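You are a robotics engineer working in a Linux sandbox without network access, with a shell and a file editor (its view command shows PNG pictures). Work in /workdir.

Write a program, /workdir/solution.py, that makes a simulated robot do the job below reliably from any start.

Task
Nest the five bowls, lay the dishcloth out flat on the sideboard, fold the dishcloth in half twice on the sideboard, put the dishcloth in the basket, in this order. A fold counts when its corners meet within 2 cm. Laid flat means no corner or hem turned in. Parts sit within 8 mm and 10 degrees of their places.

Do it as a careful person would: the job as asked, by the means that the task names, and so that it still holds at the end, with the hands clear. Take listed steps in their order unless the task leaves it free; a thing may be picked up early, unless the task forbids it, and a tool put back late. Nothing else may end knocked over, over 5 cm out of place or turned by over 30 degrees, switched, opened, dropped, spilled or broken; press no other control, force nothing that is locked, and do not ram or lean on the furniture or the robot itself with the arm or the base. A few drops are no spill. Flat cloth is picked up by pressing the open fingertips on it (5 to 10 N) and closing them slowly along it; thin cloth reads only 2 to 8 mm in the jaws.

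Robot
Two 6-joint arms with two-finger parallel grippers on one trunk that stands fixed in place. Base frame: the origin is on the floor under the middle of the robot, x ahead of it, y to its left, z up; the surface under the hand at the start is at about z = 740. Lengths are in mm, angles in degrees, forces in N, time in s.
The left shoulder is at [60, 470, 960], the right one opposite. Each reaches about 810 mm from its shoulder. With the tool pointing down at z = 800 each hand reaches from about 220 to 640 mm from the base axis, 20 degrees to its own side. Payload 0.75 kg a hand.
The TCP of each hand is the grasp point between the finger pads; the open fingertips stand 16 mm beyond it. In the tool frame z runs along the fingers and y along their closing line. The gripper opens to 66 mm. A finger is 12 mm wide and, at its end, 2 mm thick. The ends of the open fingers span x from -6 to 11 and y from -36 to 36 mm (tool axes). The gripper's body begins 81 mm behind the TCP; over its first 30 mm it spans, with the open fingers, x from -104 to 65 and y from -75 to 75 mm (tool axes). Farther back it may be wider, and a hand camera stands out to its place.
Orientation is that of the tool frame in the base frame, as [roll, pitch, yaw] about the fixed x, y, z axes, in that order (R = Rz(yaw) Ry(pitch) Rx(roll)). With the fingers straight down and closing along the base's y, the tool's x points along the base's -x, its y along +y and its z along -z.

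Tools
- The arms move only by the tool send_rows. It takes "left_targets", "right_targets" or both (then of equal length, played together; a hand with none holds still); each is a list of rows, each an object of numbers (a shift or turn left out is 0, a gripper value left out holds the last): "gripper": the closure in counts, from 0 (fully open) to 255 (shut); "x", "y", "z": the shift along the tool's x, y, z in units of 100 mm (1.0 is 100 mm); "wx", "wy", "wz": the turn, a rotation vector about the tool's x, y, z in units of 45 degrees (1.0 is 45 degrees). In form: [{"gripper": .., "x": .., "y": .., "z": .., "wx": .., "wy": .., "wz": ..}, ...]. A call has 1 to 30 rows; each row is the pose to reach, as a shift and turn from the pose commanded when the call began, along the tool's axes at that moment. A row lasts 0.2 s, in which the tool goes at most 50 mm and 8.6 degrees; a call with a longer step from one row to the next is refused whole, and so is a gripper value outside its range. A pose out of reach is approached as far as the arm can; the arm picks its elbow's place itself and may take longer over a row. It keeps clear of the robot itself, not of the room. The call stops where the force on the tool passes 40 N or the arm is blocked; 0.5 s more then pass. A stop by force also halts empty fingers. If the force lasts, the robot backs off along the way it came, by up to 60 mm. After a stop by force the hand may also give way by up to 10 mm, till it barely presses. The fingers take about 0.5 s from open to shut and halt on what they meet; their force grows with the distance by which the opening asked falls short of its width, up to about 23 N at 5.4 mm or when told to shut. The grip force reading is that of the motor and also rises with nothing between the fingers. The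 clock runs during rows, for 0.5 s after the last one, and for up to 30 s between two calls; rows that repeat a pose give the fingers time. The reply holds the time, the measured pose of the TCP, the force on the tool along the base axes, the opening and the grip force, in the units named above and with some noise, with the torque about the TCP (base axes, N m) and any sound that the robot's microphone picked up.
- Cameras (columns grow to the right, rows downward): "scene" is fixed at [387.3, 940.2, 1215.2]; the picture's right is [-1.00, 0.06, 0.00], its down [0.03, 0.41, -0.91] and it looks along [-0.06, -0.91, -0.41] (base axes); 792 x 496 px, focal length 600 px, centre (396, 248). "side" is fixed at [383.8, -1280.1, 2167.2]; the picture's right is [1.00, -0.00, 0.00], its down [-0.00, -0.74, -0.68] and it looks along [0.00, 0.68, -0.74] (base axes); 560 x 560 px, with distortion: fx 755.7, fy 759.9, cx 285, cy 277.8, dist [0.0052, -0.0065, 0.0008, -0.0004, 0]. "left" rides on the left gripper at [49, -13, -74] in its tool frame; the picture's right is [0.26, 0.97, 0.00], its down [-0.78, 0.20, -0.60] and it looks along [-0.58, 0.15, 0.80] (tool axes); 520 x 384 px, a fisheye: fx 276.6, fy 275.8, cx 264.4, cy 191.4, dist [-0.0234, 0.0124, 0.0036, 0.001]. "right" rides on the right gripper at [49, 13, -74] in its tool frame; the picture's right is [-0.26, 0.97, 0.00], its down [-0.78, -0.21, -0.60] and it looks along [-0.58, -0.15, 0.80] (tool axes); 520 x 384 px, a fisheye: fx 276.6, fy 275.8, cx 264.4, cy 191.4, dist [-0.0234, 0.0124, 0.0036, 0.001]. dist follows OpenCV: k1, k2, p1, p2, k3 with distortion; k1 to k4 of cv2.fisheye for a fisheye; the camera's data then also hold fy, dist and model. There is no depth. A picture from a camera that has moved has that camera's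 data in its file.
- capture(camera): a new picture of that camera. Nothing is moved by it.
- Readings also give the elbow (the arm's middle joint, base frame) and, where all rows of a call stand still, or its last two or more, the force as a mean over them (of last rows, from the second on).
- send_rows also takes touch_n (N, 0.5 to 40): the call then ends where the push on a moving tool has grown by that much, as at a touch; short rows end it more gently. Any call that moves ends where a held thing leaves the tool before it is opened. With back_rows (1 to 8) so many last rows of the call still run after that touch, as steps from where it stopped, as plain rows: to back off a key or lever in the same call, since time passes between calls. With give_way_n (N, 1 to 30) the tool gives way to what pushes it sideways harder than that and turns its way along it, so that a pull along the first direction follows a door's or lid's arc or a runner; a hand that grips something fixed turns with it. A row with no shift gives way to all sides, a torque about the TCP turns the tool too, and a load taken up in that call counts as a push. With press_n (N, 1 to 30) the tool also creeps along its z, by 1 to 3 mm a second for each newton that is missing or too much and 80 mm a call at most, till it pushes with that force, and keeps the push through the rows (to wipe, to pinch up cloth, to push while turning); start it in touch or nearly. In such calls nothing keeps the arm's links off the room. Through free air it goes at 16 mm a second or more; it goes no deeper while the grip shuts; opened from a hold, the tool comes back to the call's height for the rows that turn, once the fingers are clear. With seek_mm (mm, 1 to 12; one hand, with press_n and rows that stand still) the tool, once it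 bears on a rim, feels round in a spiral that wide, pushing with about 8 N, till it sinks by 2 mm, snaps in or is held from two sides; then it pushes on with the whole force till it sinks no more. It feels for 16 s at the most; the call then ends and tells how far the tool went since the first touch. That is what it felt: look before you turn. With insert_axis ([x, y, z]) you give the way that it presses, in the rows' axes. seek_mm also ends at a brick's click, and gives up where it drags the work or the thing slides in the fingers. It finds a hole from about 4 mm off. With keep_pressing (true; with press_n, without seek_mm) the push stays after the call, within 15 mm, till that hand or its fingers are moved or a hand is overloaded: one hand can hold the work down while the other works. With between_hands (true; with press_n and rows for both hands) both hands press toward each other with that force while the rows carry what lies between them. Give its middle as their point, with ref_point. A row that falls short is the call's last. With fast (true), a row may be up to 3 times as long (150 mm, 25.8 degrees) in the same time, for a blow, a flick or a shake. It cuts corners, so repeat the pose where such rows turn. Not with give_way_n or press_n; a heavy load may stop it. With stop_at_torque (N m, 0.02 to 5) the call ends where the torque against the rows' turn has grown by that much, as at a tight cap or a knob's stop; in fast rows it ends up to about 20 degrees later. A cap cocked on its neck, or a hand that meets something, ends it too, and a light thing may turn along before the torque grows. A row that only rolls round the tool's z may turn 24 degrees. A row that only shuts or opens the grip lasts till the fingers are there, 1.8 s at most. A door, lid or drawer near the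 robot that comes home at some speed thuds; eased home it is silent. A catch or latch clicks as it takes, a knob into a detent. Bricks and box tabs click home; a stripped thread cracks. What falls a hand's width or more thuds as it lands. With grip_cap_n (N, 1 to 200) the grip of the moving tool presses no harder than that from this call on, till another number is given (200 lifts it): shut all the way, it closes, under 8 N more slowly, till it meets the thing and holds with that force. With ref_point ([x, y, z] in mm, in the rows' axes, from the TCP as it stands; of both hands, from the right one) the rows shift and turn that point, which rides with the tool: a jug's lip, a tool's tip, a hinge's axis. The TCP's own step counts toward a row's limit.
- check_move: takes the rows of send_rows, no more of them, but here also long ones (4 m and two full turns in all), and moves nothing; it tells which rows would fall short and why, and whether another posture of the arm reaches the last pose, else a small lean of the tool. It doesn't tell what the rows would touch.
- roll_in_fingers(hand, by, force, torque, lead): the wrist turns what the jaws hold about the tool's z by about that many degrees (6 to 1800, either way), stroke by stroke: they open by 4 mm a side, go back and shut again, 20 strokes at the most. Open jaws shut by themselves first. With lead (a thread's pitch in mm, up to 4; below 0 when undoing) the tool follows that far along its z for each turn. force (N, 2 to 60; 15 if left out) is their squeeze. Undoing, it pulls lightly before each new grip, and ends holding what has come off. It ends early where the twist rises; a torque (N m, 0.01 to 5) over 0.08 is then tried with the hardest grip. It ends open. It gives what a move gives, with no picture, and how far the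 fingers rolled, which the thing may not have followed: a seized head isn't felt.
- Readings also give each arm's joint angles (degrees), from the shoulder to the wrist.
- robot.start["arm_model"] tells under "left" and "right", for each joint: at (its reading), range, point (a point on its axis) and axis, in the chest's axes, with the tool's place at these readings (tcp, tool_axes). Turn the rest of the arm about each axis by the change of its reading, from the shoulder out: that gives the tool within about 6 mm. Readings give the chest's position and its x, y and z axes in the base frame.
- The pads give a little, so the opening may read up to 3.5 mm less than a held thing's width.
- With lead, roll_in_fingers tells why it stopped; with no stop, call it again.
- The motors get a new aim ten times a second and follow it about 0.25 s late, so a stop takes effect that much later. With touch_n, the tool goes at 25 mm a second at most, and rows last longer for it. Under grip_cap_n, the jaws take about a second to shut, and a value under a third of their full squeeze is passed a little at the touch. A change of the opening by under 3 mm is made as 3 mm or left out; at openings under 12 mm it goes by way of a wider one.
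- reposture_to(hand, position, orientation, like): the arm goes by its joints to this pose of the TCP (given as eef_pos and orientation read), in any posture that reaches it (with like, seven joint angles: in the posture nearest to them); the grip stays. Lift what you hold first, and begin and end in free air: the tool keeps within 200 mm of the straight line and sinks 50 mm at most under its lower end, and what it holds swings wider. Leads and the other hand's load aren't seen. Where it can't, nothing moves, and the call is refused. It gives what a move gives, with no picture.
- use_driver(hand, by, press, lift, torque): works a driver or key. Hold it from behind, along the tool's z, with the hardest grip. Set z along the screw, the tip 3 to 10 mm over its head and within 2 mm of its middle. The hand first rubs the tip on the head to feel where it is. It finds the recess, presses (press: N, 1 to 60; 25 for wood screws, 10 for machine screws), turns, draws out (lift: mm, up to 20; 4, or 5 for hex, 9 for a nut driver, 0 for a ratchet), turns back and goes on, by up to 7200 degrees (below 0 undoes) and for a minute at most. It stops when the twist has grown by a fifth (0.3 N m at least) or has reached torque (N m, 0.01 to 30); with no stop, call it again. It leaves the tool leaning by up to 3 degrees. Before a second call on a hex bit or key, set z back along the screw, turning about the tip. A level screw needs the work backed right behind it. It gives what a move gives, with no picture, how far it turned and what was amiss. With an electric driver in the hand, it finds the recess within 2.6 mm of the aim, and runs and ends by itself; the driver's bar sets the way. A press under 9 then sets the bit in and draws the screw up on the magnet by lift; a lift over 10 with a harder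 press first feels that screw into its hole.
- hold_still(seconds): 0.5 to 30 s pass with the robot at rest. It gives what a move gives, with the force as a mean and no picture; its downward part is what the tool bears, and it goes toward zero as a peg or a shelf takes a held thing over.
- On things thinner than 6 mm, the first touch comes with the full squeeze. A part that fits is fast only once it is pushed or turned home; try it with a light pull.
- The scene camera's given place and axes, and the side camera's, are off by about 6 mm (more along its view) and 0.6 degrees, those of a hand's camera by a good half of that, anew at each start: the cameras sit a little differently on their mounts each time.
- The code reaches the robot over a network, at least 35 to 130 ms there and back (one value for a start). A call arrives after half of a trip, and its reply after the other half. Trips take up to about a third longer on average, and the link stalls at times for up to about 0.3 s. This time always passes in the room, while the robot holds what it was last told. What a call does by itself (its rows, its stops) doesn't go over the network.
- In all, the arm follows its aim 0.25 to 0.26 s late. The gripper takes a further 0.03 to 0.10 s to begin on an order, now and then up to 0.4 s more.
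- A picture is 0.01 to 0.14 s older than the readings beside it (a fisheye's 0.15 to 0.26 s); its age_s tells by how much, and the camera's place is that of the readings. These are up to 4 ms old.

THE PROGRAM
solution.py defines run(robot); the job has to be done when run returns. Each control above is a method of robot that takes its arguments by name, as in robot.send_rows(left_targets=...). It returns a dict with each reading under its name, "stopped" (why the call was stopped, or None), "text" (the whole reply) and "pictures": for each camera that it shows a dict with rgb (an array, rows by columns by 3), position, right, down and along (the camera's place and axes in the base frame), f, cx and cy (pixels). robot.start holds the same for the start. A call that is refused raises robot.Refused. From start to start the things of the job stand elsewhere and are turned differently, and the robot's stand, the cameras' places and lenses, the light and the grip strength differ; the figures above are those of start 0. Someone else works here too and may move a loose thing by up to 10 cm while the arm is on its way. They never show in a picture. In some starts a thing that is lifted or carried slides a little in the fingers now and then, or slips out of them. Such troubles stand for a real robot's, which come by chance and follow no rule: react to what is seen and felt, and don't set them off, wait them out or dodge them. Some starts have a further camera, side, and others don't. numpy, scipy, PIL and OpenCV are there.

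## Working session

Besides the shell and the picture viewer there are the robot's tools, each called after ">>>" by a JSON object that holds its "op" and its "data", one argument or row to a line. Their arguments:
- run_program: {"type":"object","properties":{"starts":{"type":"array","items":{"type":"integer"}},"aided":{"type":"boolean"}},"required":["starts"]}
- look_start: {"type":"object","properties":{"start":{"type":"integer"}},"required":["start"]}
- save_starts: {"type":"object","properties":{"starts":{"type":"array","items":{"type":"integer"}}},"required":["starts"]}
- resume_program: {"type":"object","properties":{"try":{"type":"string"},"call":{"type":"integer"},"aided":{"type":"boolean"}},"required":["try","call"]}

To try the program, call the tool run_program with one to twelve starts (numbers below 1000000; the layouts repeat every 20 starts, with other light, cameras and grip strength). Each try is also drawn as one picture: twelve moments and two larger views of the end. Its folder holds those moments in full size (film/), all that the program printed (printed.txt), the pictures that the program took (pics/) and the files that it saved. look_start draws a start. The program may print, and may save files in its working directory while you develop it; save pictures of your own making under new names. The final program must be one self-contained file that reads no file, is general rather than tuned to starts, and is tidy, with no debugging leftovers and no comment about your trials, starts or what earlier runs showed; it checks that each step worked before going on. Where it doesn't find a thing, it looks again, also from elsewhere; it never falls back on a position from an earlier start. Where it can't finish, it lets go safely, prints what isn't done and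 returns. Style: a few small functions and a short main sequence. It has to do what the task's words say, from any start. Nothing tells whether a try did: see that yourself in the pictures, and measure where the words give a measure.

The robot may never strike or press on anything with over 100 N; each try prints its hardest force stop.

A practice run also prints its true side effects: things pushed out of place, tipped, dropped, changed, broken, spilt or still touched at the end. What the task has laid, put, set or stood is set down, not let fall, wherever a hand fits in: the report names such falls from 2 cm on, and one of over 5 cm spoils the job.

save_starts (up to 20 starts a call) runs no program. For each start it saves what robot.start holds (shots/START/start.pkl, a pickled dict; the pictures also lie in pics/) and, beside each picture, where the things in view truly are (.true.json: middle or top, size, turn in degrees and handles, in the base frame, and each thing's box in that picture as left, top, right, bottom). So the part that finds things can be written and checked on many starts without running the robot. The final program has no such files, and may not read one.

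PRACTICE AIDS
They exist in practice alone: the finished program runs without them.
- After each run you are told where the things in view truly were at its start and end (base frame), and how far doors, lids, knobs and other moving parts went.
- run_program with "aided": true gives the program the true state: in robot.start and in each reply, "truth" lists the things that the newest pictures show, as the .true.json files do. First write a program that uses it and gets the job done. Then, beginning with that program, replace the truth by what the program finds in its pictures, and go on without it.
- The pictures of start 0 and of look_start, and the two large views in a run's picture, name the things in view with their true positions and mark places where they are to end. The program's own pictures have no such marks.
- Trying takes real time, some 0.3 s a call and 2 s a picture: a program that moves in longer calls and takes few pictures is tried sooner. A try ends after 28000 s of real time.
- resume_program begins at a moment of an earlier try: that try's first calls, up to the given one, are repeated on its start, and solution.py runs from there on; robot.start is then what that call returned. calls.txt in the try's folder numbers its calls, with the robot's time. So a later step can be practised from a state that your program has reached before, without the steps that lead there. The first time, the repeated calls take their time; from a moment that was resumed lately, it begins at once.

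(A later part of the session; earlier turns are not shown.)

```bash
cd /workdir; ls; wc -l src/*.py; cat src/6_cloth.py
```

```text
__pycache__
dev
old
pics
runs
shots
solution.py
src
src_070
src_088
src_091
start0
v
  315 src/1_core.py
   63 src/2_ways.py
  292 src/3_view.py
  196 src/4_bowls.py
  130 src/5_cloth_view.py
  334 src/6_cloth.py
   27 src/7_main.py
 1357 total
# ---------------------------------------------------------------- laying the cloth flat

FLAT = at((420, 5))                           # middle of the cloth when it lies spread
OUTWARD = (135, -135, -45, 45)                # to its corners: near left, near right, far right, far left


def touching(point, yaw, lean, heading):
    """Pose in which the lower edge of the leaning fingertips is at the point's height."""
    return point + UP * 5.5 * np.sin(np.radians(abs(lean))), pointing(yaw, lean, heading)


def draw(body, corners):
    """Press a fingertip on each of the corners {index: place} and slide it to where it belongs."""
    starts, ends = {}, {}
    for index, corner in corners.items():
        arm, out = body.left if OUTWARD[index] > 0 else body.right, level(OUTWARD[index])
        goal = FLAT + np.sign(out) * (BREADTH / 2, LENGTH / 2, 0) + 3 * out
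        start, end = (at(point - 24 * out, 2) for point in (corner, goal))
        farthest = max(start, end, key=lambda point: apart(point, arm.points[0]))
        away = bearing(farthest - arm.points[0])
        lean = next((lean for lean in (0, 10, 20, 30) if arm.ease(touching(farthest, away, lean, away)) > 14), 35)
        starts[arm], ends[arm] = touching(start, away, lean, away), touching(end, away, lean, away)
        travel(body, arm, shifted(starts[arm], 45 * UP), clearance=55, width=12, rest=0)
    body.go(raised(starts, 14), speed=80, tolerance=1.5)
    body.go(raised(starts, 2), speed=40, rest=0)
    body.go(raised(starts, 0), press=6)
    body.go(raised(ends, 0), press=6, speed=40, rest=2)
    body.go(raised(ends, 70), speed=70, rest=0)


def raised(poses, height):
    """Routes that take the hands to so high over their poses."""
    return {arm: [shifted(pose, height * UP)] for arm, pose in poses.items()}


def lies_flat(corners, plans):
    """Whether the cloth is as long, broad and large as it can be, and where it was drawn to."""
    sides = [apart(corners[i], corners[(i + 1) % 4]) for i in range(4)]
    area = np.any([plan.cloth for plan in plans], axis=0).sum() / (LENGTH * BREADTH)
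    diagonals = [apart(corners[i], corners[i + 2]) for i in range(2)]
    trace("flat?", np.round(sides), np.round(diagonals), round(area, 3), truly(body=None))
    return (min(np.array(sides) - 2 * (LENGTH, BREADTH)) > -11 and area > 0.91
            and min(diagonals) > np.hypot(LENGTH, BREADTH) - 12 and apart(np.mean(corners, axis=0), FLAT) < 20)


def lay_flat(body):
    """Draw the corners out, singly and then against each other, till the cloth lies flat; its corners."""
    plan = find_cloth(body)
    corners = [plan.corner(heading) for heading in OUTWARD]
    for count, indices in enumerate([(2,), (3,), (0,)] + [(3, 1), (2, 0)] * 5):
        if count >= 6:
            corners, plans = map(list, zip(*[see_corner(body, *each) for each in zip(OUTWARD, corners)]))
            if lies_flat(corners, plans + [find_cloth(body)]):
                return corners
        else:
            for index in indices:
                corners[index], _ = see_corner(body, OUTWARD[index], corners[index])
        draw(body, {index: corners[index] for index in indices})
        trace("drawn", indices, truly(body))
        for index in indices:
            corners[index] = FLAT + np.sign(level(OUTWARD[index])) * (BREADTH / 2, LENGTH / 2, 0)
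    raise Unfinished("the dishcloth would not lie flat")


# ---------------------------------------------------------------- pinching it up

def roll_of(axes):
    """By how many degrees the fingers' closing line is off level."""
    return np.degrees(np.arcsin(axes[2, 1]))


def press_level(body, poses, force, free):
    """Bear down with a force beyond the free loads, rolling each hand till both its fingertips bear."""
    goals, push = dict(poses), dict.fromkeys(poses, 0.6 * force)
    for _ in range(6):
        commands = {}
        for arm, goal in goals.items():
            commands[arm], arm.aim, arm.lead = arm.commands_along([goal] * 2, push[arm])
        body.send(commands)
        rolls = {arm: roll_of(arm.pose[1]) for arm in poses}
        lacks = {arm: force - (arm.load - free[arm]) for arm in poses}
        if max(map(abs, rolls.values())) < 0.3 and max(lacks.values()) < 1:
            break
        for arm, (tip, axes) in goals.items():
            if abs(rolls[arm]) >= 0.3:
                goals[arm] = tip, turn(-rolls[arm] * unit(np.cross(axes[:, 1], UP))) @ axes
            push[arm] += 0.7 * max(lacks[arm], 0)
    trace("press", [((arm.pose[0] - poses[arm][0]).round(1).tolist(), round(arm.load - free[arm], 1), round(rolls[arm], 2)) for arm in poses])


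def check_hold(arms):
    if not all(arm.holding for arm in arms):
        raise Mishap("the fingers did not catch the dishcloth")


def pinch(body, poses, force):
    """Press the open fingertips on flat cloth and close them along it."""
    arms = list(poses)
    body.go(raised(poses, 14), speed=80, tolerance=1.2)
    body.go(raised(poses, 4), speed=30)
    free = {arm: arm.load for arm in arms}
    for _ in range(3):
        press_level(body, poses, force, free)
        widths = [width for width in V['steps'] if width < min(arm.width for arm in arms) - 4] + [0]
        if body.send({arm: [arm.command] * len(widths) for arm in arms}, widths):
            break
    trace("closed", [(arm.width, arm.squeeze, round(arm.load - free[arm], 1)) for arm in arms])
    if min(arm.squeeze for arm in arms) < 8:
        body.move(raised(poses, 3), rest=3)
        trace("eased", [(arm.width, arm.squeeze, round(arm.load - free[arm], 1), round(arm.pose[0][2] - poses[arm][0][2], 1)) for arm in arms])
        body.tighten(arms)
        trace("tight", [(arm.width, arm.squeeze) for arm in arms])
    check_hold(arms)


def scoop(body, arm, pose, opening=44, back=0):
    """Close on a crease from its side, the lower fingertip staying down on the sideboard."""
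    def opened(width, height=0):
        return shifted(pose, (height + abs(pose[1][2, 1]) * width / 2) * UP)

    travel(body, arm, shifted(opened(opening, 40), back), clearance=70, width=opening, rest=0)
    body.go({arm: [shifted(opened(opening, 12), back)]}, speed=60, tolerance=1.2)
    if np.any(back):
        body.go({arm: [shifted(opened(opening), back)]}, speed=30, tolerance=1.5)
    body.go({arm: [opened(opening)]}, speed=30, tolerance=1.5)
    widths = np.linspace(opening, 0, 7)[1:]
    commands, arm.aim, arm.lead = arm.commands_along([opened(width) for width in widths], 0)
    body.send({arm: commands}, list(widths))
    body.tighten([arm])
    trace("scooped", arm.width, (arm.pose[0] - pose[0]).round(1), truly(body))
    check_hold([arm])


def release(body, arms):
    """Open the fingers a little and draw them back along themselves."""
    body.fingers(arms, 18)
    body.go({arm: [shifted(arm.goal, -55 * arm.goal[1][:, 2])] for arm in arms}, speed=60, rest=0)


# ---------------------------------------------------------------- the first fold

SKEW = 7                                      # of the pinch, so that the halves hang without a lateral offset
STRIP = at((352, -50))                        # where the hands lay down the first crease


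def hem_grip(body, arm, near, far):
    """Hover over the middle of the hem between two corners; the pose for pinching it there."""
    SKEW = V['skew'] if arm is body.left else 7
    along = bearing(far - near)
    inward = along - 90 * arm.side
    middle = (near + far) / 2 + 19 * level(inward)
    travel(body, arm, shifted(touching(middle, inward - SKEW, 8, inward - SKEW), 45 * UP), 60, width=41, rest=2)
    view = body.look(arm)
    hem, border = Plan(view, body).edge(middle, inward + 180), nearest_border(view, middle, along)
    trace("hem", arm.name, round(apart(hem, middle), 1), None if border is None else (border - middle).round(1), truly(body))
    if abs(apart(hem, middle) - 19) > 14:
        raise Mishap("the dishcloth is no longer where it was laid")
    spot = (middle if border is None else border) + (19 - apart(hem, middle)) * level(inward)
    return touching(at(spot, 2), inward - SKEW, 8, inward - SKEW)


def fold_once(body, corners):
    """Lift the cloth by the middles of its short hems, so that it hangs in half, and lay it down."""
    poses = {body.right: hem_grip(body, body.right, corners[1], corners[2]),
             body.left: hem_grip(body, body.left, corners[0], corners[3])}
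    pinch(body, poses, V['force'])
    left, right = (poses[arm][0] for arm in body.arms)

    def station(middle, height, roll):
        return {arm: (at(middle + [0, arm.side * (apart(left, right) / 2 + 1.5), 0], height),
                      turn([0, -roll, 0]) @ pointing(-90 * arm.side, 8, -90 * arm.side)) for arm in body.arms}

    carry(body, [station((left + right) / 2, 150, 0), station(STRIP + [150, 0, 0], 145, 10)], tolerance=2.5)
    body.robot.hold_still(seconds=1)
    trace("hang", truly(body))
    way = [station(STRIP + [ahead, 0, 0], height, roll) for ahead, height, roll in (
        (145, 130, 12), (115, 110, 15), (62, 68, 25), (36, 44, 30), (18, 24, 32), (0, 10, 32))]
    if V['high']:
        carry(body, way[:4], speed=60)
        release(body, [body.right])
        carry(body, [{body.left: poses[body.left]} for poses in way[4:]], speed=50)
        release(body, [body.left])
    else:
        carry(body, way, speed=60)
        release(body, body.arms)


# ---------------------------------------------------------------- the second fold

ASIDE = at((400, 330), 170), pointing()       # where the left hand waits
INSET = np.array([15.0, 19.0, 0.0])           # from the left fingertips to the corner that they hold


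def crease_hold(point, lean=25, roll=25):
    """Right hand on the first crease: its tips swung along it by lean, and toward the hems by roll."""
    return point, turn([lean, 0, 0]) @ turn([0, -roll, 0]) @ pointing(90)


def corner_hold(point, dip=38, slope=0):
    """Left hand at the strip's end, closing from above and below on a hem that slopes up to the crease."""
    return point, turn([0, slope, 0]) @ pointing(0, 90 - dip, -90)


def take_crease(body):
    """Take the strip by the left end of its crease; that spot, and the corner across from it."""
    left, right = body.arms
    middle = check_fold(find_cloth(body), (BREADTH / 2, LENGTH))[0]
    plan = Plan(overlook(body, left, middle + [-35, LENGTH / 2 - 10, 0], 200), body)
    end, corner = plan.edge(middle + [-20, LENGTH / 2 - 50, 0], 90), plan.corner(45)
    spot = at(Plan(plan.view, body, 14).edge(end - [0, 18, 0], 180) + [12, 0, 0], 5)
    trace("crease", end.round(1), spot.round(1), truly(body), corner.round())
    travel(body, left, ASIDE, rest=0)
    scoop(body, right, crease_hold(spot))
    checkpoint(body, "crease", spot, corner)
    return spot, corner


def take_corner(body, spot, corner):
    """Raise the crease's end, pass a finger under the end hem and take it at the corner; the span."""
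    left, right = body.arms
    lifts = [{right: crease_hold(at(spot + [x, y, 0], height), lean, roll)} for x, y, height, lean, roll in (
        (6, -4, 35, 27, 15), (14, -8, 55, 30, 5), (24, -14, 75, 32, V['roll']), (38, -20, 95, 34, V['roll']), (48, -25, 108, 36, V['roll']), (54, -32, 128, 38, V['roll']))[:V['lifts']]]

    def under(back, depth, height, width=60):
        point, axes = corner_hold(at(corner - [back, depth, 0], height), 44, 30)
        return point + axes[:, 1] * np.sign(axes[2, 1]) * width / 2, axes

    carry(body, lifts, speed=60, tolerance=1.5)
    trace("raised", truly(body))
    travel(body, left, under(34, -22, 25), clearance=75, width=60, rest=0)
    body.go({left: [under(34, -10, 10)]}, speed=40, tolerance=1.5)
    body.go({left: [under(34, 20, 8)]}, speed=40, tolerance=1.5)
    trace("under", (left.pose[0] - left.goal[0]).round(1), truly(body))
    carry(body, lifts[-2:1:-1], speed=50)
    body.go({left: [under(28, 20, 8)]}, speed=30, tolerance=1.5)
    trace("traced", truly(body))
    body.look(left)
    widths = np.linspace(60, 0, 9)[1:]
    grip = under(16, 26, 28, 0)
    commands, left.aim, left.lead = left.commands_along([between(left.goal, grip, 1 - width / 60) for width in widths], 0)
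    body.send({left: commands}, list(widths))
    body.tighten([left])
    axes = left.pose[1]
    trace("in", left.width, (left.pose[0] - grip[0]).round(1), ((true_corners()[[0, 3]] - left.pose[0]) @ -axes[:, [0, 2]]).round(1).tolist(), truly(body))
    body.look(left)
    check_hold([left])
    top, span = right.goal[0], np.linalg.norm(left.pose[0] - right.pose[0]) + 2
    way = unit(left.pose[0] - right.pose[0])

    def station(share):
        point = top + share * (at((350, 112), 125) - top)
        return {right: crease_hold(point, 32 + 18 * share, V['roll'] + share * (3 - V['roll'])),
                left: corner_hold(point + span * unit(way + share * (unit([span, -3, -8]) - way)), 44 - 6 * share, 30 * (1 - share))}

    carry(body, [station(share) for share in (1 / 3, 2 / 3, 1)], speed=60)
    trace("spread", round(span), truly(body))
    return span


def base_corner(body):
    """Corner and heading of the half that lies on the sideboard, as the left hand sees them under it."""
    plan = Plan(body.look(body.left), body)
    corner = plan.corner(45)
    near = plan.points[np.linalg.norm(plan.points - corner[:2], axis=1) < 65]
    return corner, (cv2.minAreaRect(near.astype(np.float32))[2] + 45) % 90 - 45


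def lay_over(body, span):
    """Hang the strip, lay its lower half down and bring the held end back over it; the quarter's middle."""
    left, right = body.arms

    def station(y, height, lean, dip=38, roll=None, x=350 + span, heading=0):
        roll = roll if roll is not None else V['hang'] if lean >= 90 else 3
        spin, point = turn(heading * UP), at((x, y), height)
        return {right: (point + spin @ [-span, 3, 8], spin @ crease_hold(point, lean, roll)[1]),
                left: (point, spin @ corner_hold(point, dip)[1])}

    carry(body, [station(118, 210, 70, 42), station(135, 290, 85, 45), station(195, 336, 95, 48)], speed=80, tolerance=2)
    trace("hang", right.pose[0].round(), left.pose[0].round(), truly(body))
    checkpoint(body, "hang", span)
    sweep(body, span)
    carry(body, [station(*each) for each in ((125, 316, 95, 48), (55, 296, 95, 48), (15, 270, 92, 46),
                                             (-25, 235, 90, 44), (-60, 195, 85, 42), (-80, 143, 80))])
    trace("turn", left.pose[0].round(), truly(body))
    carry(body, [station(152 * np.sin(np.radians(angle)) - 74, 135 * np.cos(np.radians(angle)) + 12, lean, roll=roll)
                 for angle, lean, roll in ((15, 68, 0), (35, 52, -3), (55, 38, 0), (67, 32, 6))], speed=60, tolerance=1.5)
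    base, heading = base_corner(body)
    trace("hover", base.round(), round(heading), (true_corners()[[1, 2]] - base)[:, :2].round().tolist(), truly(body))
    x, y, _ = base - turn(heading * UP) @ INSET
    carry(body, [station(y - 2, 35, 26, 38, 12, x, heading)], speed=50, tolerance=1.5)
    carry(body, [station(y, 14, 25, 38, 15, x, heading)], speed=40, tolerance=1.5)
    trace("low", left.pose[0].round(), truly(body))
    release(body, [right])
    trace("rfree", truly(body))
    pin = at(base - (48, 55, 0), 7), pointing(0, 35, 80)
    travel(body, right, shifted(pin, [0, -15, 45]), clearance=60, width=OPEN, rest=2)
    body.look(right)
    body.go({right: [shifted(pin, 14 * UP)]}, speed=60, width=3, rest=2, tolerance=2)
    body.go({right: [pin]}, speed=30, press=3, rest=2)
    trace("pinned", (right.pose[0] - pin[0]).round(), truly(body))
    body.go({left: [shifted(left.goal, 3 * UP)]}, width=10, rest=3)
    body.go({left: [shifted(left.goal, [0, back, up]) for back, up in ((22, 2), (40, 20), (50, 70))]}, speed=40)
    trace("out", truly(body))
    body.go({right: [shifted(pin, 60 * UP)]}, speed=50)
    travel(body, left, ASIDE, rest=0)
    return at(base - [BREADTH / 4, LENGTH / 4, 0])


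# ---------------------------------------------------------------- putting it in the basket

def put_in_basket(body, point):
    """Take the quarter near a point by its crease and draw it over the basket's rim."""
    arm = body.right
    basket, turned = find_basket(body)
    plan = Plan(overlook(body, arm, point + [10, 25, 0], 280), body, 5)
    middle, heading = check_fold(plan, (BREADTH / 2, LENGTH / 2))
    crease = Plan(plan.view, body, 14).edge(middle, heading - 90)
    spot, entry = at(crease + V['deep'] * level(heading + 90), V['low']), basket + 150 * level(turned + 90)

    def hold(point, height, heading, lean):
        return at(point, height), pointing(heading, lean, heading + 90)

    scoop(body, arm, hold(spot, V['low'], heading, V['lean']), V['open'], V['back'] * level(heading - 90))
    way = [hold(crease, 25, heading, 35), hold((spot + entry) / 2 + [12, 0, 0], 50, turned, 35)]
    way += [hold(basket + ahead * level(turned - 90) + [aside, 0, 0], height, turned, lean)
            for ahead, aside, height, lean in ((-150, 8, 78, 30), (-70, 5, 78, 30), (0, 0, 68, 22),
                                               (48, 0, 38, 8), (77, 0, 14, 0))]
    carry(body, [{arm: pose} for pose in way[:-1]], speed=50, tolerance=3)
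    trace("rim", truly(body))
    carry(body, [{arm: way[-1]}], speed=50)
    release(body, [arm])
    middle = check_fold(Plan(overlook(body, arm, basket - [20, 10, 0], 280), body, 12), (BREADTH / 2, LENGTH / 2))[0]
    if apart(middle, basket) > 35:
        raise Unfinished("the dishcloth is not wholly in the basket")
```

```bash
cd /workdir; cat src/1_core.py src/7_main.py; cat dev/hook.py dev/build.sh dev/n21.py
```

```text
"""Nest five bowls, spread a dishcloth, fold it in half twice and lay it in the basket.

Lengths are in mm and angles in degrees, in the robot's base frame. The arms' readings are
off by several degrees, so they are first calibrated against what the hand cameras see.
"""
import cv2
import numpy as np
from scipy.spatial.transform import Rotation

TOP = 740.0                                   # height of the sideboard's top
UP = np.array([0.0, 0.0, 1.0])
OPEN = 66.0                                   # widest opening of the fingers
TIP = np.array([3.5, 0.0, 16.0])              # middle of the fingertips, tool frame
HAND = np.array([(x, side * y, z) for side in (-1, 1) for x, y, z in [   # the hand's outermost points
    (-106, 24, -92), (-106, 24, -140), (-37, 75, -65), (37, 75, -65), (-37, 75, -105), (37, 75, -105),
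    (67, 28, -70), (-32, 55, -45), (32, 55, -45), (-40, 40, -210), (40, 40, -210)]], float)


class Unfinished(Exception):
    """A step of the job could not be done."""


class Mishap(Unfinished):
    """A try at a step went wrong; it may be made again."""


# ---------------------------------------------------------------- geometry

def unit(v):
    return v / np.maximum(np.linalg.norm(v, axis=-1, keepdims=True), 1e-9)


def turn(vector):
    return Rotation.from_rotvec(vector, degrees=True).as_matrix()


def turn_vector(matrix):
    return Rotation.from_matrix(matrix).as_rotvec(degrees=True)


def level(heading):
    return np.array([np.cos(np.radians(heading)), np.sin(np.radians(heading)), 0.0])


def bearing(vector):
    return np.degrees(np.arctan2(vector[1], vector[0]))


def apart(a, b):
    """Distance between two points, seen from above."""
    return np.linalg.norm(a[:2] - b[:2])


def at(xy, height=0.0):
    """The point so high over the sideboard."""
    return np.array([xy[0], xy[1], TOP + height])


def pointing(yaw=0.0, lean=0.0, heading=0.0):
    """Tool axes: fingers down, turned by yaw, their tips then swung by lean toward heading."""
    return turn(lean * level(heading - 90)) @ turn(yaw * UP) @ np.diag([-1.0, 1.0, -1.0])


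def fit(misses, expected, spread, scales, start=None):
    """Parameters that make the misses (pixels) small, outliers aside, and stay near the expected.

    One Gauss-Newton step is made for each scale, the size of miss that still counts in full."""
    x = np.array(expected if start is None else start, float)
    stiffness = (3.0 / np.asarray(spread, float)) ** 2
    for scale in scales:
        here = misses(x)
        slopes = np.array([misses(x + step) - here for step in np.eye(len(x)) * 0.02]) / 0.02
        weighted = slopes / (1 + (here / scale) ** 2)
        x -= np.linalg.solve(weighted @ slopes.T + np.diag(stiffness),
                             weighted @ here + stiffness * (x - expected))
    return x


# ---------------------------------------------------------------- arms

class Arm:
    """One arm. Poses are (fingertip point, tool axes), corrected by the calibration."""
    JOINTS = [0, 1, 3, 4, 5, 6]
    FRICTION = np.array([0.12, 0.95, 0.35, 0.12, 0.17, 0.12])     # each joint's dead band
    GIVE = np.array([0.33, 0.36, 0.2, 0.5, 0.15, 0.8])            # its yield, degrees per N m
    asked = OPEN                                                  # the opening last asked for

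    def __init__(self, name, start):
        model = start["arm_model"][name]
        chest, axes = np.array(start["chest position"]), np.array(start["chest axes"])
        self.name, self.side = name, 1 if name == "left" else -1
        self.zero, self.range = (np.array(model[key])[self.JOINTS] for key in ("at", "range"))
        self.points = chest + np.array(model["point"])[self.JOINTS] @ axes
        self.axes = unit(np.array(model["axis"])[self.JOINTS] @ axes)
        self.tool = (chest + model["tcp"] @ axes,
                     Rotation.from_matrix((model["tool_axes"] @ axes).T).as_matrix())
        self.offset = np.zeros(6)             # true joint angles less their readings
        self.read(start)
        self.rebase()
        tcp, axes, _ = self.chain(self.joints)
        picture = start["pictures"][name]
        lens = np.array([picture[key] for key in ("right", "down", "along")]).T
        self.mount = ((picture["position"] - tcp) @ axes,
                      Rotation.from_matrix(axes.T @ lens).as_matrix())

    def chain(self, joints):
        """TCP, tool axes and Jacobian at these joint angles."""
        spin, shift, points, axes = np.eye(3), np.zeros(3), [], []
        turns = turn(self.axes * (joints - self.zero)[:, None])
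        for step, point, axis in zip(turns, self.points, self.axes):
            points.append(spin @ point + shift)
            axes.append(spin @ axis)
            shift, spin = shift + spin @ (point - step @ point), spin @ step
        tcp, axes = spin @ self.tool[0] + shift, np.array(axes)
        jacobian = np.vstack([np.radians(np.cross(axes, tcp - points)).T, 3 * axes.T])
        return tcp, spin @ self.tool[1], jacobian

    def solve(self, tcp, axes, joints):
        """Joint angles near the given ones for a pose of the TCP, or None."""
        for _ in range(30):
            here, now, jacobian = self.chain(joints)
            miss = np.r_[tcp - here, 3 * turn_vector(axes @ now.T)]
            if np.linalg.norm(miss) < 0.03:
                return joints
            step = np.linalg.solve(jacobian.T @ jacobian + 0.01 * np.eye(6), jacobian.T @ miss)
            joints = joints + step / max(1.0, abs(step).max() / 25)
        return None

    def joints_for(self, pose, near):
        """Readings at which the fingertips truly have this pose, or None."""
        joints = self.solve(pose[0] - pose[1] @ TIP, pose[1], near + self.offset)
        return None if joints is None else joints - self.offset

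    def pose_at(self, joints):
        tcp, axes, _ = self.chain(joints + self.offset)
        return tcp + axes @ TIP, axes

    def posture(self, pose):
        """Readings for a pose with the elbow up and the wrist not wound round, or None."""
        swing = -self.side * bearing(pose[0] - self.points[0])
        yaw = bearing(np.cross(pose[1][:, 1], UP))
        joints = self.joints_for(pose, np.array([swing, 30, 80, 0, 65, swing + self.side * yaw]))
        return None if joints is None else (joints + 180) % 360 - 180

    def ease(self, pose):
        """Degrees to spare in a pose before a joint limit, a stretched elbow or a straight wrist."""
        joints = self.posture(pose)
        if joints is None:
            return -90.0
        limits = np.r_[joints - self.range[:, 0], self.range[:, 1] - joints].min()
        return min(limits - 3, joints[2] - 28, joints[4] - 12)

    def read(self, reply):
        axes = Rotation.from_euler("xyz", reply[self.name + "_orientation"], degrees=True)
        joints = np.array(reply[self.name + "_joint angles"])[self.JOINTS]
        exact = self.solve(np.array(reply[self.name + "_eef_pos"]), axes.as_matrix(), joints)
        self.joints = joints if exact is None else exact
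        self.width, self.squeeze = reply[self.name + "_width"], reply[self.name + "_gripper_force"]
        self.force = np.array(reply[self.name + "_force"])
        shoulder = self.chain(self.joints)[2][:, 1]
        torque = np.degrees(shoulder[:3]) @ self.force + 1000 * shoulder[3:] / 3 @ reply[self.name + "_moment"]
        self.load = torque / np.degrees(shoulder[2])      # upward force, as the shoulder feels it

    def rebase(self):
        """Take the present readings as the command, as the robot does after a stop."""
        self.aim = self.command = self.joints
        self.lead = np.zeros(6)               # slack taken up in the way each joint last moved
        self.sag = np.zeros(6)                # what the command needs beyond the aim

    @property
    def pose(self):
        return self.pose_at(self.joints)

    @property
    def holding(self):
        return self.asked == 0 and 0.8 < self.width < 16

    @property
    def goal(self):
        return self.pose_at(self.aim)

    def commands_along(self, poses, press):
        """Joint commands that lead through the poses, bearing down with a force, slack taken up."""
        aim, lead, commands = self.aim, self.lead, []
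        for pose in poses:
            joints = self.joints_for(pose, aim)
            if joints is None:
                raise Unfinished(f"the {self.name} hand cannot reach {pose[0].round()}")
            aim, lead = joints, np.clip(lead + 5 * (joints - aim), -self.FRICTION, self.FRICTION)
            torque = -press * np.degrees(self.chain(aim)[2][2]) / 1000 if press else 0.0
            commands.append(aim + lead + self.sag + self.GIVE * torque)
        return commands, aim, lead

    def row(self, base, command):
        """The row that takes the arm from one joint command to another."""
        (tcp0, axes0, _), (tcp, axes, _) = self.chain(base), self.chain(command)
        return np.r_[(tcp - tcp0) @ axes0 / 100, turn_vector(axes0.T @ axes) / 45]


def between(start, end, share):
    return (start[0] + share * (end[0] - start[0]),
            turn(share * turn_vector(end[1] @ start[1].T)) @ start[1])


def shifted(pose, shift):
    return pose[0] + shift, pose[1]


class Body:
    """Both arms, the link to the robot and what is known of the sideboard."""

    def __init__(self, robot):
        self.robot = robot
        self.left, self.right = Arm("left", robot.start), Arm("right", robot.start)
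        self.arms = (self.left, self.right)
        self.front = self.wall = None         # x of the top's front and back edges
        self.bowls = bowl_set()

    def send(self, commands, grip=None, **options):
        """Play joint commands {arm: [...]}, with openings per row; False if the robot stopped."""
        trail = {arm: [arm.command] for arm in commands}
        widths = []
        for index in range(len(next(iter(commands.values())))):
            steps = [arm.row(trail[arm][-1], commands[arm][index]) for arm in commands]
            parts = int(max(max(np.linalg.norm(s[:3]) / 0.46, np.linalg.norm(s[3:]) / 0.18)
                            for s in steps)) + 1
            for arm in commands:
                trail[arm] += list(np.linspace(trail[arm][-1], commands[arm][index], parts + 1)[1:])
            widths += [None if grip is None else grip[index]] * parts
        for first in range(0, len(widths), 30):
            targets = {}
            for arm in commands:
                rows = []
                for command, width in zip(trail[arm][first + 1:first + 31], widths[first:]):
                    row = arm.row(trail[arm][first], command).tolist()
                    rows.append(dict(zip(("x", "y", "z", "wx", "wy", "wz"), row)))
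                    if width is not None:
                        rows[-1]["gripper"], arm.asked = float(255 * (1 - width / OPEN)), width
                targets[arm.name + "_targets"] = rows
                arm.command = command
            reply = self.robot.send_rows(**targets, **options)
            for arm in self.arms:
                arm.read(reply)
            if reply["stopped"] or "out of reach" in reply["text"]:
                for arm in commands:
                    arm.rebase()
                return False
        return True

    def move(self, routes, speed=180.0, width=None, rest=1, press=0.0, **options):
        """Take arms through their poses {arm: [...]} in step; False if the robot stopped."""
        trails = {arm: [arm.goal] for arm in routes}
        for index in range(len(next(iter(routes.values())))):
            legs = [(trails[arm][-1], routes[arm][index]) for arm in routes]
            rows = int(max(max(np.linalg.norm(b[0] - a[0]) / (0.2 * speed),
                               np.linalg.norm(turn_vector(b[1] @ a[1].T)) / 7) for a, b in legs)) + 1
            for arm, (start, end) in zip(routes, legs):
                trails[arm] += [between(start, end, k / rows) for k in range(1, rows + 1)]
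        plans = {arm: arm.commands_along(trail[1:] + trail[-1:] * rest, press)
                 for arm, trail in trails.items()}
        commands = {arm: plan[0] for arm, plan in plans.items()}
        for arm, plan in plans.items():
            arm.aim, arm.lead = plan[1:]
        count = len(next(iter(commands.values())))
        return self.send(commands, None if width is None else [width] * count, **options)

    def go(self, routes, tolerance=None, **how):
        """Move through free air and, with a tolerance, correct until the readings are within it."""
        if not self.move(routes, **how):
            raise Mishap("an arm was stopped on its way")
        for _ in range(5 if tolerance else 0):
            off = [arm for arm in routes if np.linalg.norm(arm.pose[0] - arm.goal[0]) > tolerance]
            if not off:
                break
            for arm in off:
                miss = arm.aim - arm.joints
                arm.lead = np.where(abs(miss) > 0.1, np.sign(miss) * arm.FRICTION, arm.lead)
                arm.sag = np.clip(arm.sag + miss * (abs(miss) > 0.1), -2, 2)
            self.send({arm: [arm.aim + arm.lead + arm.sag] * 2 for arm in off})

    def fingers(self, arms, width, rows=1):
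        """Bring the fingers to an opening, over so many rows."""
        widths = np.linspace(max(arm.width for arm in arms), width, rows + 1)[1:]
        return self.send({arm: [arm.command] * rows for arm in arms}, list(widths))

    def tighten(self, arms):
        """Give fingers that have halted early, on cloth that yields, a new order to shut."""
        for arm in arms:
            for _ in range(3):
                if arm.squeeze < 8:
                    self.send({arm: [arm.command] * 2}, [3.3 if arm.width > 4 else 0, 0])

    def room(self, pose):
        """How far the hand stays from the wall and from the robot's stand."""
        depth = pose[0][0] + (HAND - TIP) @ pose[1][0]
        return min(self.wall - depth.max(), depth.min() - self.front + 50)

    def park_pose(self, arm):
        return at((340, 400 * arm.side), 210), pointing()

    def begin(self, arm):
        """Go to the rest pose by an absolute move, so that the command is known from here on."""
        tip, axes = self.park_pose(arm)
        angles = Rotation.from_matrix(axes).as_euler("xyz", degrees=True)
        reply = self.robot.reposture_to(hand=arm.name, position=(tip - axes @ TIP).tolist(),
                                        orientation=angles.tolist())
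        arm.read(reply)
        arm.rebase()
        arm.aim = arm.command = arm.joints_for((tip, axes), arm.joints)

    def look(self, arm):
        picture = self.robot.capture(camera=arm.name)["pictures"][arm.name]
        return View(picture, arm)


# ---------------------------------------------------------------- the job

def do_job(body):
    for arm in body.arms:
        body.begin(arm)
    calibrate(body)
    trace([arm.offset.round(1).tolist() for arm in body.arms], round(body.front, 1), round(body.wall, 1))
    nest_bowls(body)
    make_room(body)
    checkpoint(body, "slid")
    corners = lay_flat(body)
    checkpoint(body, "flat", corners)
    fold_once(body, corners)
    checkpoint(body, "fold1")
    quarter = lay_over(body, take_corner(body, *take_crease(body)))
    checkpoint(body, "fold2", quarter)
    put_in_basket(body, quarter)


def run(robot):
    body = Body(robot)
    try:
        do_job(body)
    except (Unfinished, robot.Refused) as why:
        trace("UNFINISHED", why)
        print(f"Not done: {why}.")
    let_go(body, body.arms)

# ---- development hook
import pickle, os, sys, traceback, time, re
_LOG=[]; _T=[0.0]; _B=[0]; _TR=open('trace.txt','w'); _TAP=[None]; _VIEWS=[]; _CMD=[]
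np.set_printoptions(linewidth=200,suppress=True)
def trace(*a): a=(str(a[0]),)+a[1:]; print('%.0f #%d'%(_T[0],len(_LOG)+_B[0]),re.sub(r'np\.(?:float|int)\d+\(([^)]*)\)',r'\1',' '.join(map(str,a))),file=_TR,flush=True); a[0] in V.get('shots',()) and _TAP[0].capture(camera='scene')
class Tap:
    def __init__(s,robot): s.robot=robot; s.start=robot.start; s.Refused=robot.Refused; s.truth=robot.start.get('truth'); _TAP[0]=s; s.cloth=None
    def __getattr__(s,n):
        def f(**k):
            r=getattr(s.robot,n)(**k)
            _T[0]=r.get('t',_T[0]); s.truth=r.get('truth',s.truth)
            s.cloth=next((t for t in s.truth or [] if t['name']=='dishcloth'),s.cloth)
            _LOG.append((n,{a:b for a,b in k.items() if 'targets' not in a},{a:b for a,b in r.items() if a!='pictures'}))
            if r.get('stopped') or n!='capture':
                extra=[l for l in r['text'].split('\n') if not l.startswith(('t:','left_','right_','chest')) and 'joints allow' not in l and not l.startswith('stops so far') and 'mean' not in l]
                if extra: trace('!!',n,' | '.join(extra)[:200])
            return r
        return f
def truly(body=None,point=None):
    t=_TAP[0].cloth
    if t is None: return ''
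    T=np.array(t['own_corners'])
    if point is not None:
        i=np.linalg.norm(T[:,:2]-point[:2],axis=1).argmin(); return 'err%d %s'%(i,(point-T[i])[:2].round().astype(int).tolist())
    spread=max(np.linalg.norm(p-q) for p in T for q in T); I=lambda x:np.round(x).astype(int).tolist()
    if spread<90: s='SPREAD %.1f at %s %s'%(spread,I(T.mean(0)),I(T-T.mean(0)))
    elif max(np.linalg.norm(T[3]-T[0]),np.linalg.norm(T[2]-T[1]))<90: s='GAPS %s %s NL %s NR %s'%(I(T[3]-T[0]),I(T[2]-T[1]),I(T[0]),I(T[1]))
    else: s=str(I(T))
    return '| %s top %d open %.2f'%(s,t['top_z'],t['lies_open'])
_look=Body.look
def _look2(self,arm):
    v=_look(self,arm); _VIEWS.append((len(_LOG),arm.name,v.joints,v.width,v.eye,v.axes,v.tool)); return v
Body.look=_look2
def scene(body): body.robot.capture(camera='scene')
def checkpoint(body,name,*things):
    st=dict(call=len(_LOG)+_B[0],arms=[dict(a.__dict__) for a in body.arms],front=body.front,wall=body.wall,bowls=[b.place for b in body.bowls],things=things)
    pickle.dump(st,open(name+'.pkl','wb')); trace('checkpoint',name,truly())
def restore(robot,path):
    st=pickle.load(open(path,'rb')); body=Body.__new__(Body); body.robot=robot
    body.arms=tuple(Arm.__new__(Arm) for _ in range(2)); body.left,body.right=body.arms
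    for a,d in zip(body.arms,st['arms']): a.__dict__.update(d)
    body.front,body.wall=st['front'],st['wall']; _B[0]=st['call']; body.bowls=bowl_set()
    for b,p in zip(body.bowls,st['bowls']): b.place=p
    return body,st['things']
_send=Body.send
def _send2(self,commands,grip=None,**o):
    r=_send(self,commands,grip,**o)
    for a in commands: _CMD.append((len(_LOG)+_B[0],a.name,a.command,a.aim,a.joints,a.force,a.width))
    return r
Body.send=_send2
main=run
def run(robot):
    try:
        vary(robot); main(Tap(robot))
    except Exception:
        trace(traceback.format_exc()[-900:]); print(traceback.format_exc()[-300:])
    pickle.dump((_LOG,_VIEWS),open('log.pkl','wb')); pickle.dump(_CMD,open('cmd.pkl','wb'))
def lot(robot,n): return int(robot.start['pictures']['scene']['rgb'].astype(int).sum())%n if 'scene' in robot.start.get('pictures',{}) else 0
V={}
def here(): return int(os.getcwd().split('start')[-1].split('_')[0].split('/')[0])
def resumed(robot,batch,name):
    trace(os.getcwd(),time.time()); return restore(robot,'/workdir/runs/%s_start%d/%s.pkl'%(batch,here(),name))
def true_corners(): return np.array(_TAP[0].cloth['own_corners']) if _TAP[0].cloth else np.zeros((4,3))
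#!/bin/sh
cd /workdir; cat src/[1-8]_*.py dev/hook.py dev/$1 > solution.py; python3 -m py_compile solution.py; python3 -m pyflakes solution.py 2>/dev/null | grep -v "imported but\|redefinition"; date
def vary(robot):
    k=here(); b=k//2%2
    V.update(high=k%2,hang=3,roll=-3,force=(9,7)[b],steps=((33,25,16,8),(34,27,20))[b],shots=('hang','in','crease'),deep=20,low=4,lean=45,open=40,back=30)
    trace('V',dict(high=V['high'],force=V['force']))
```

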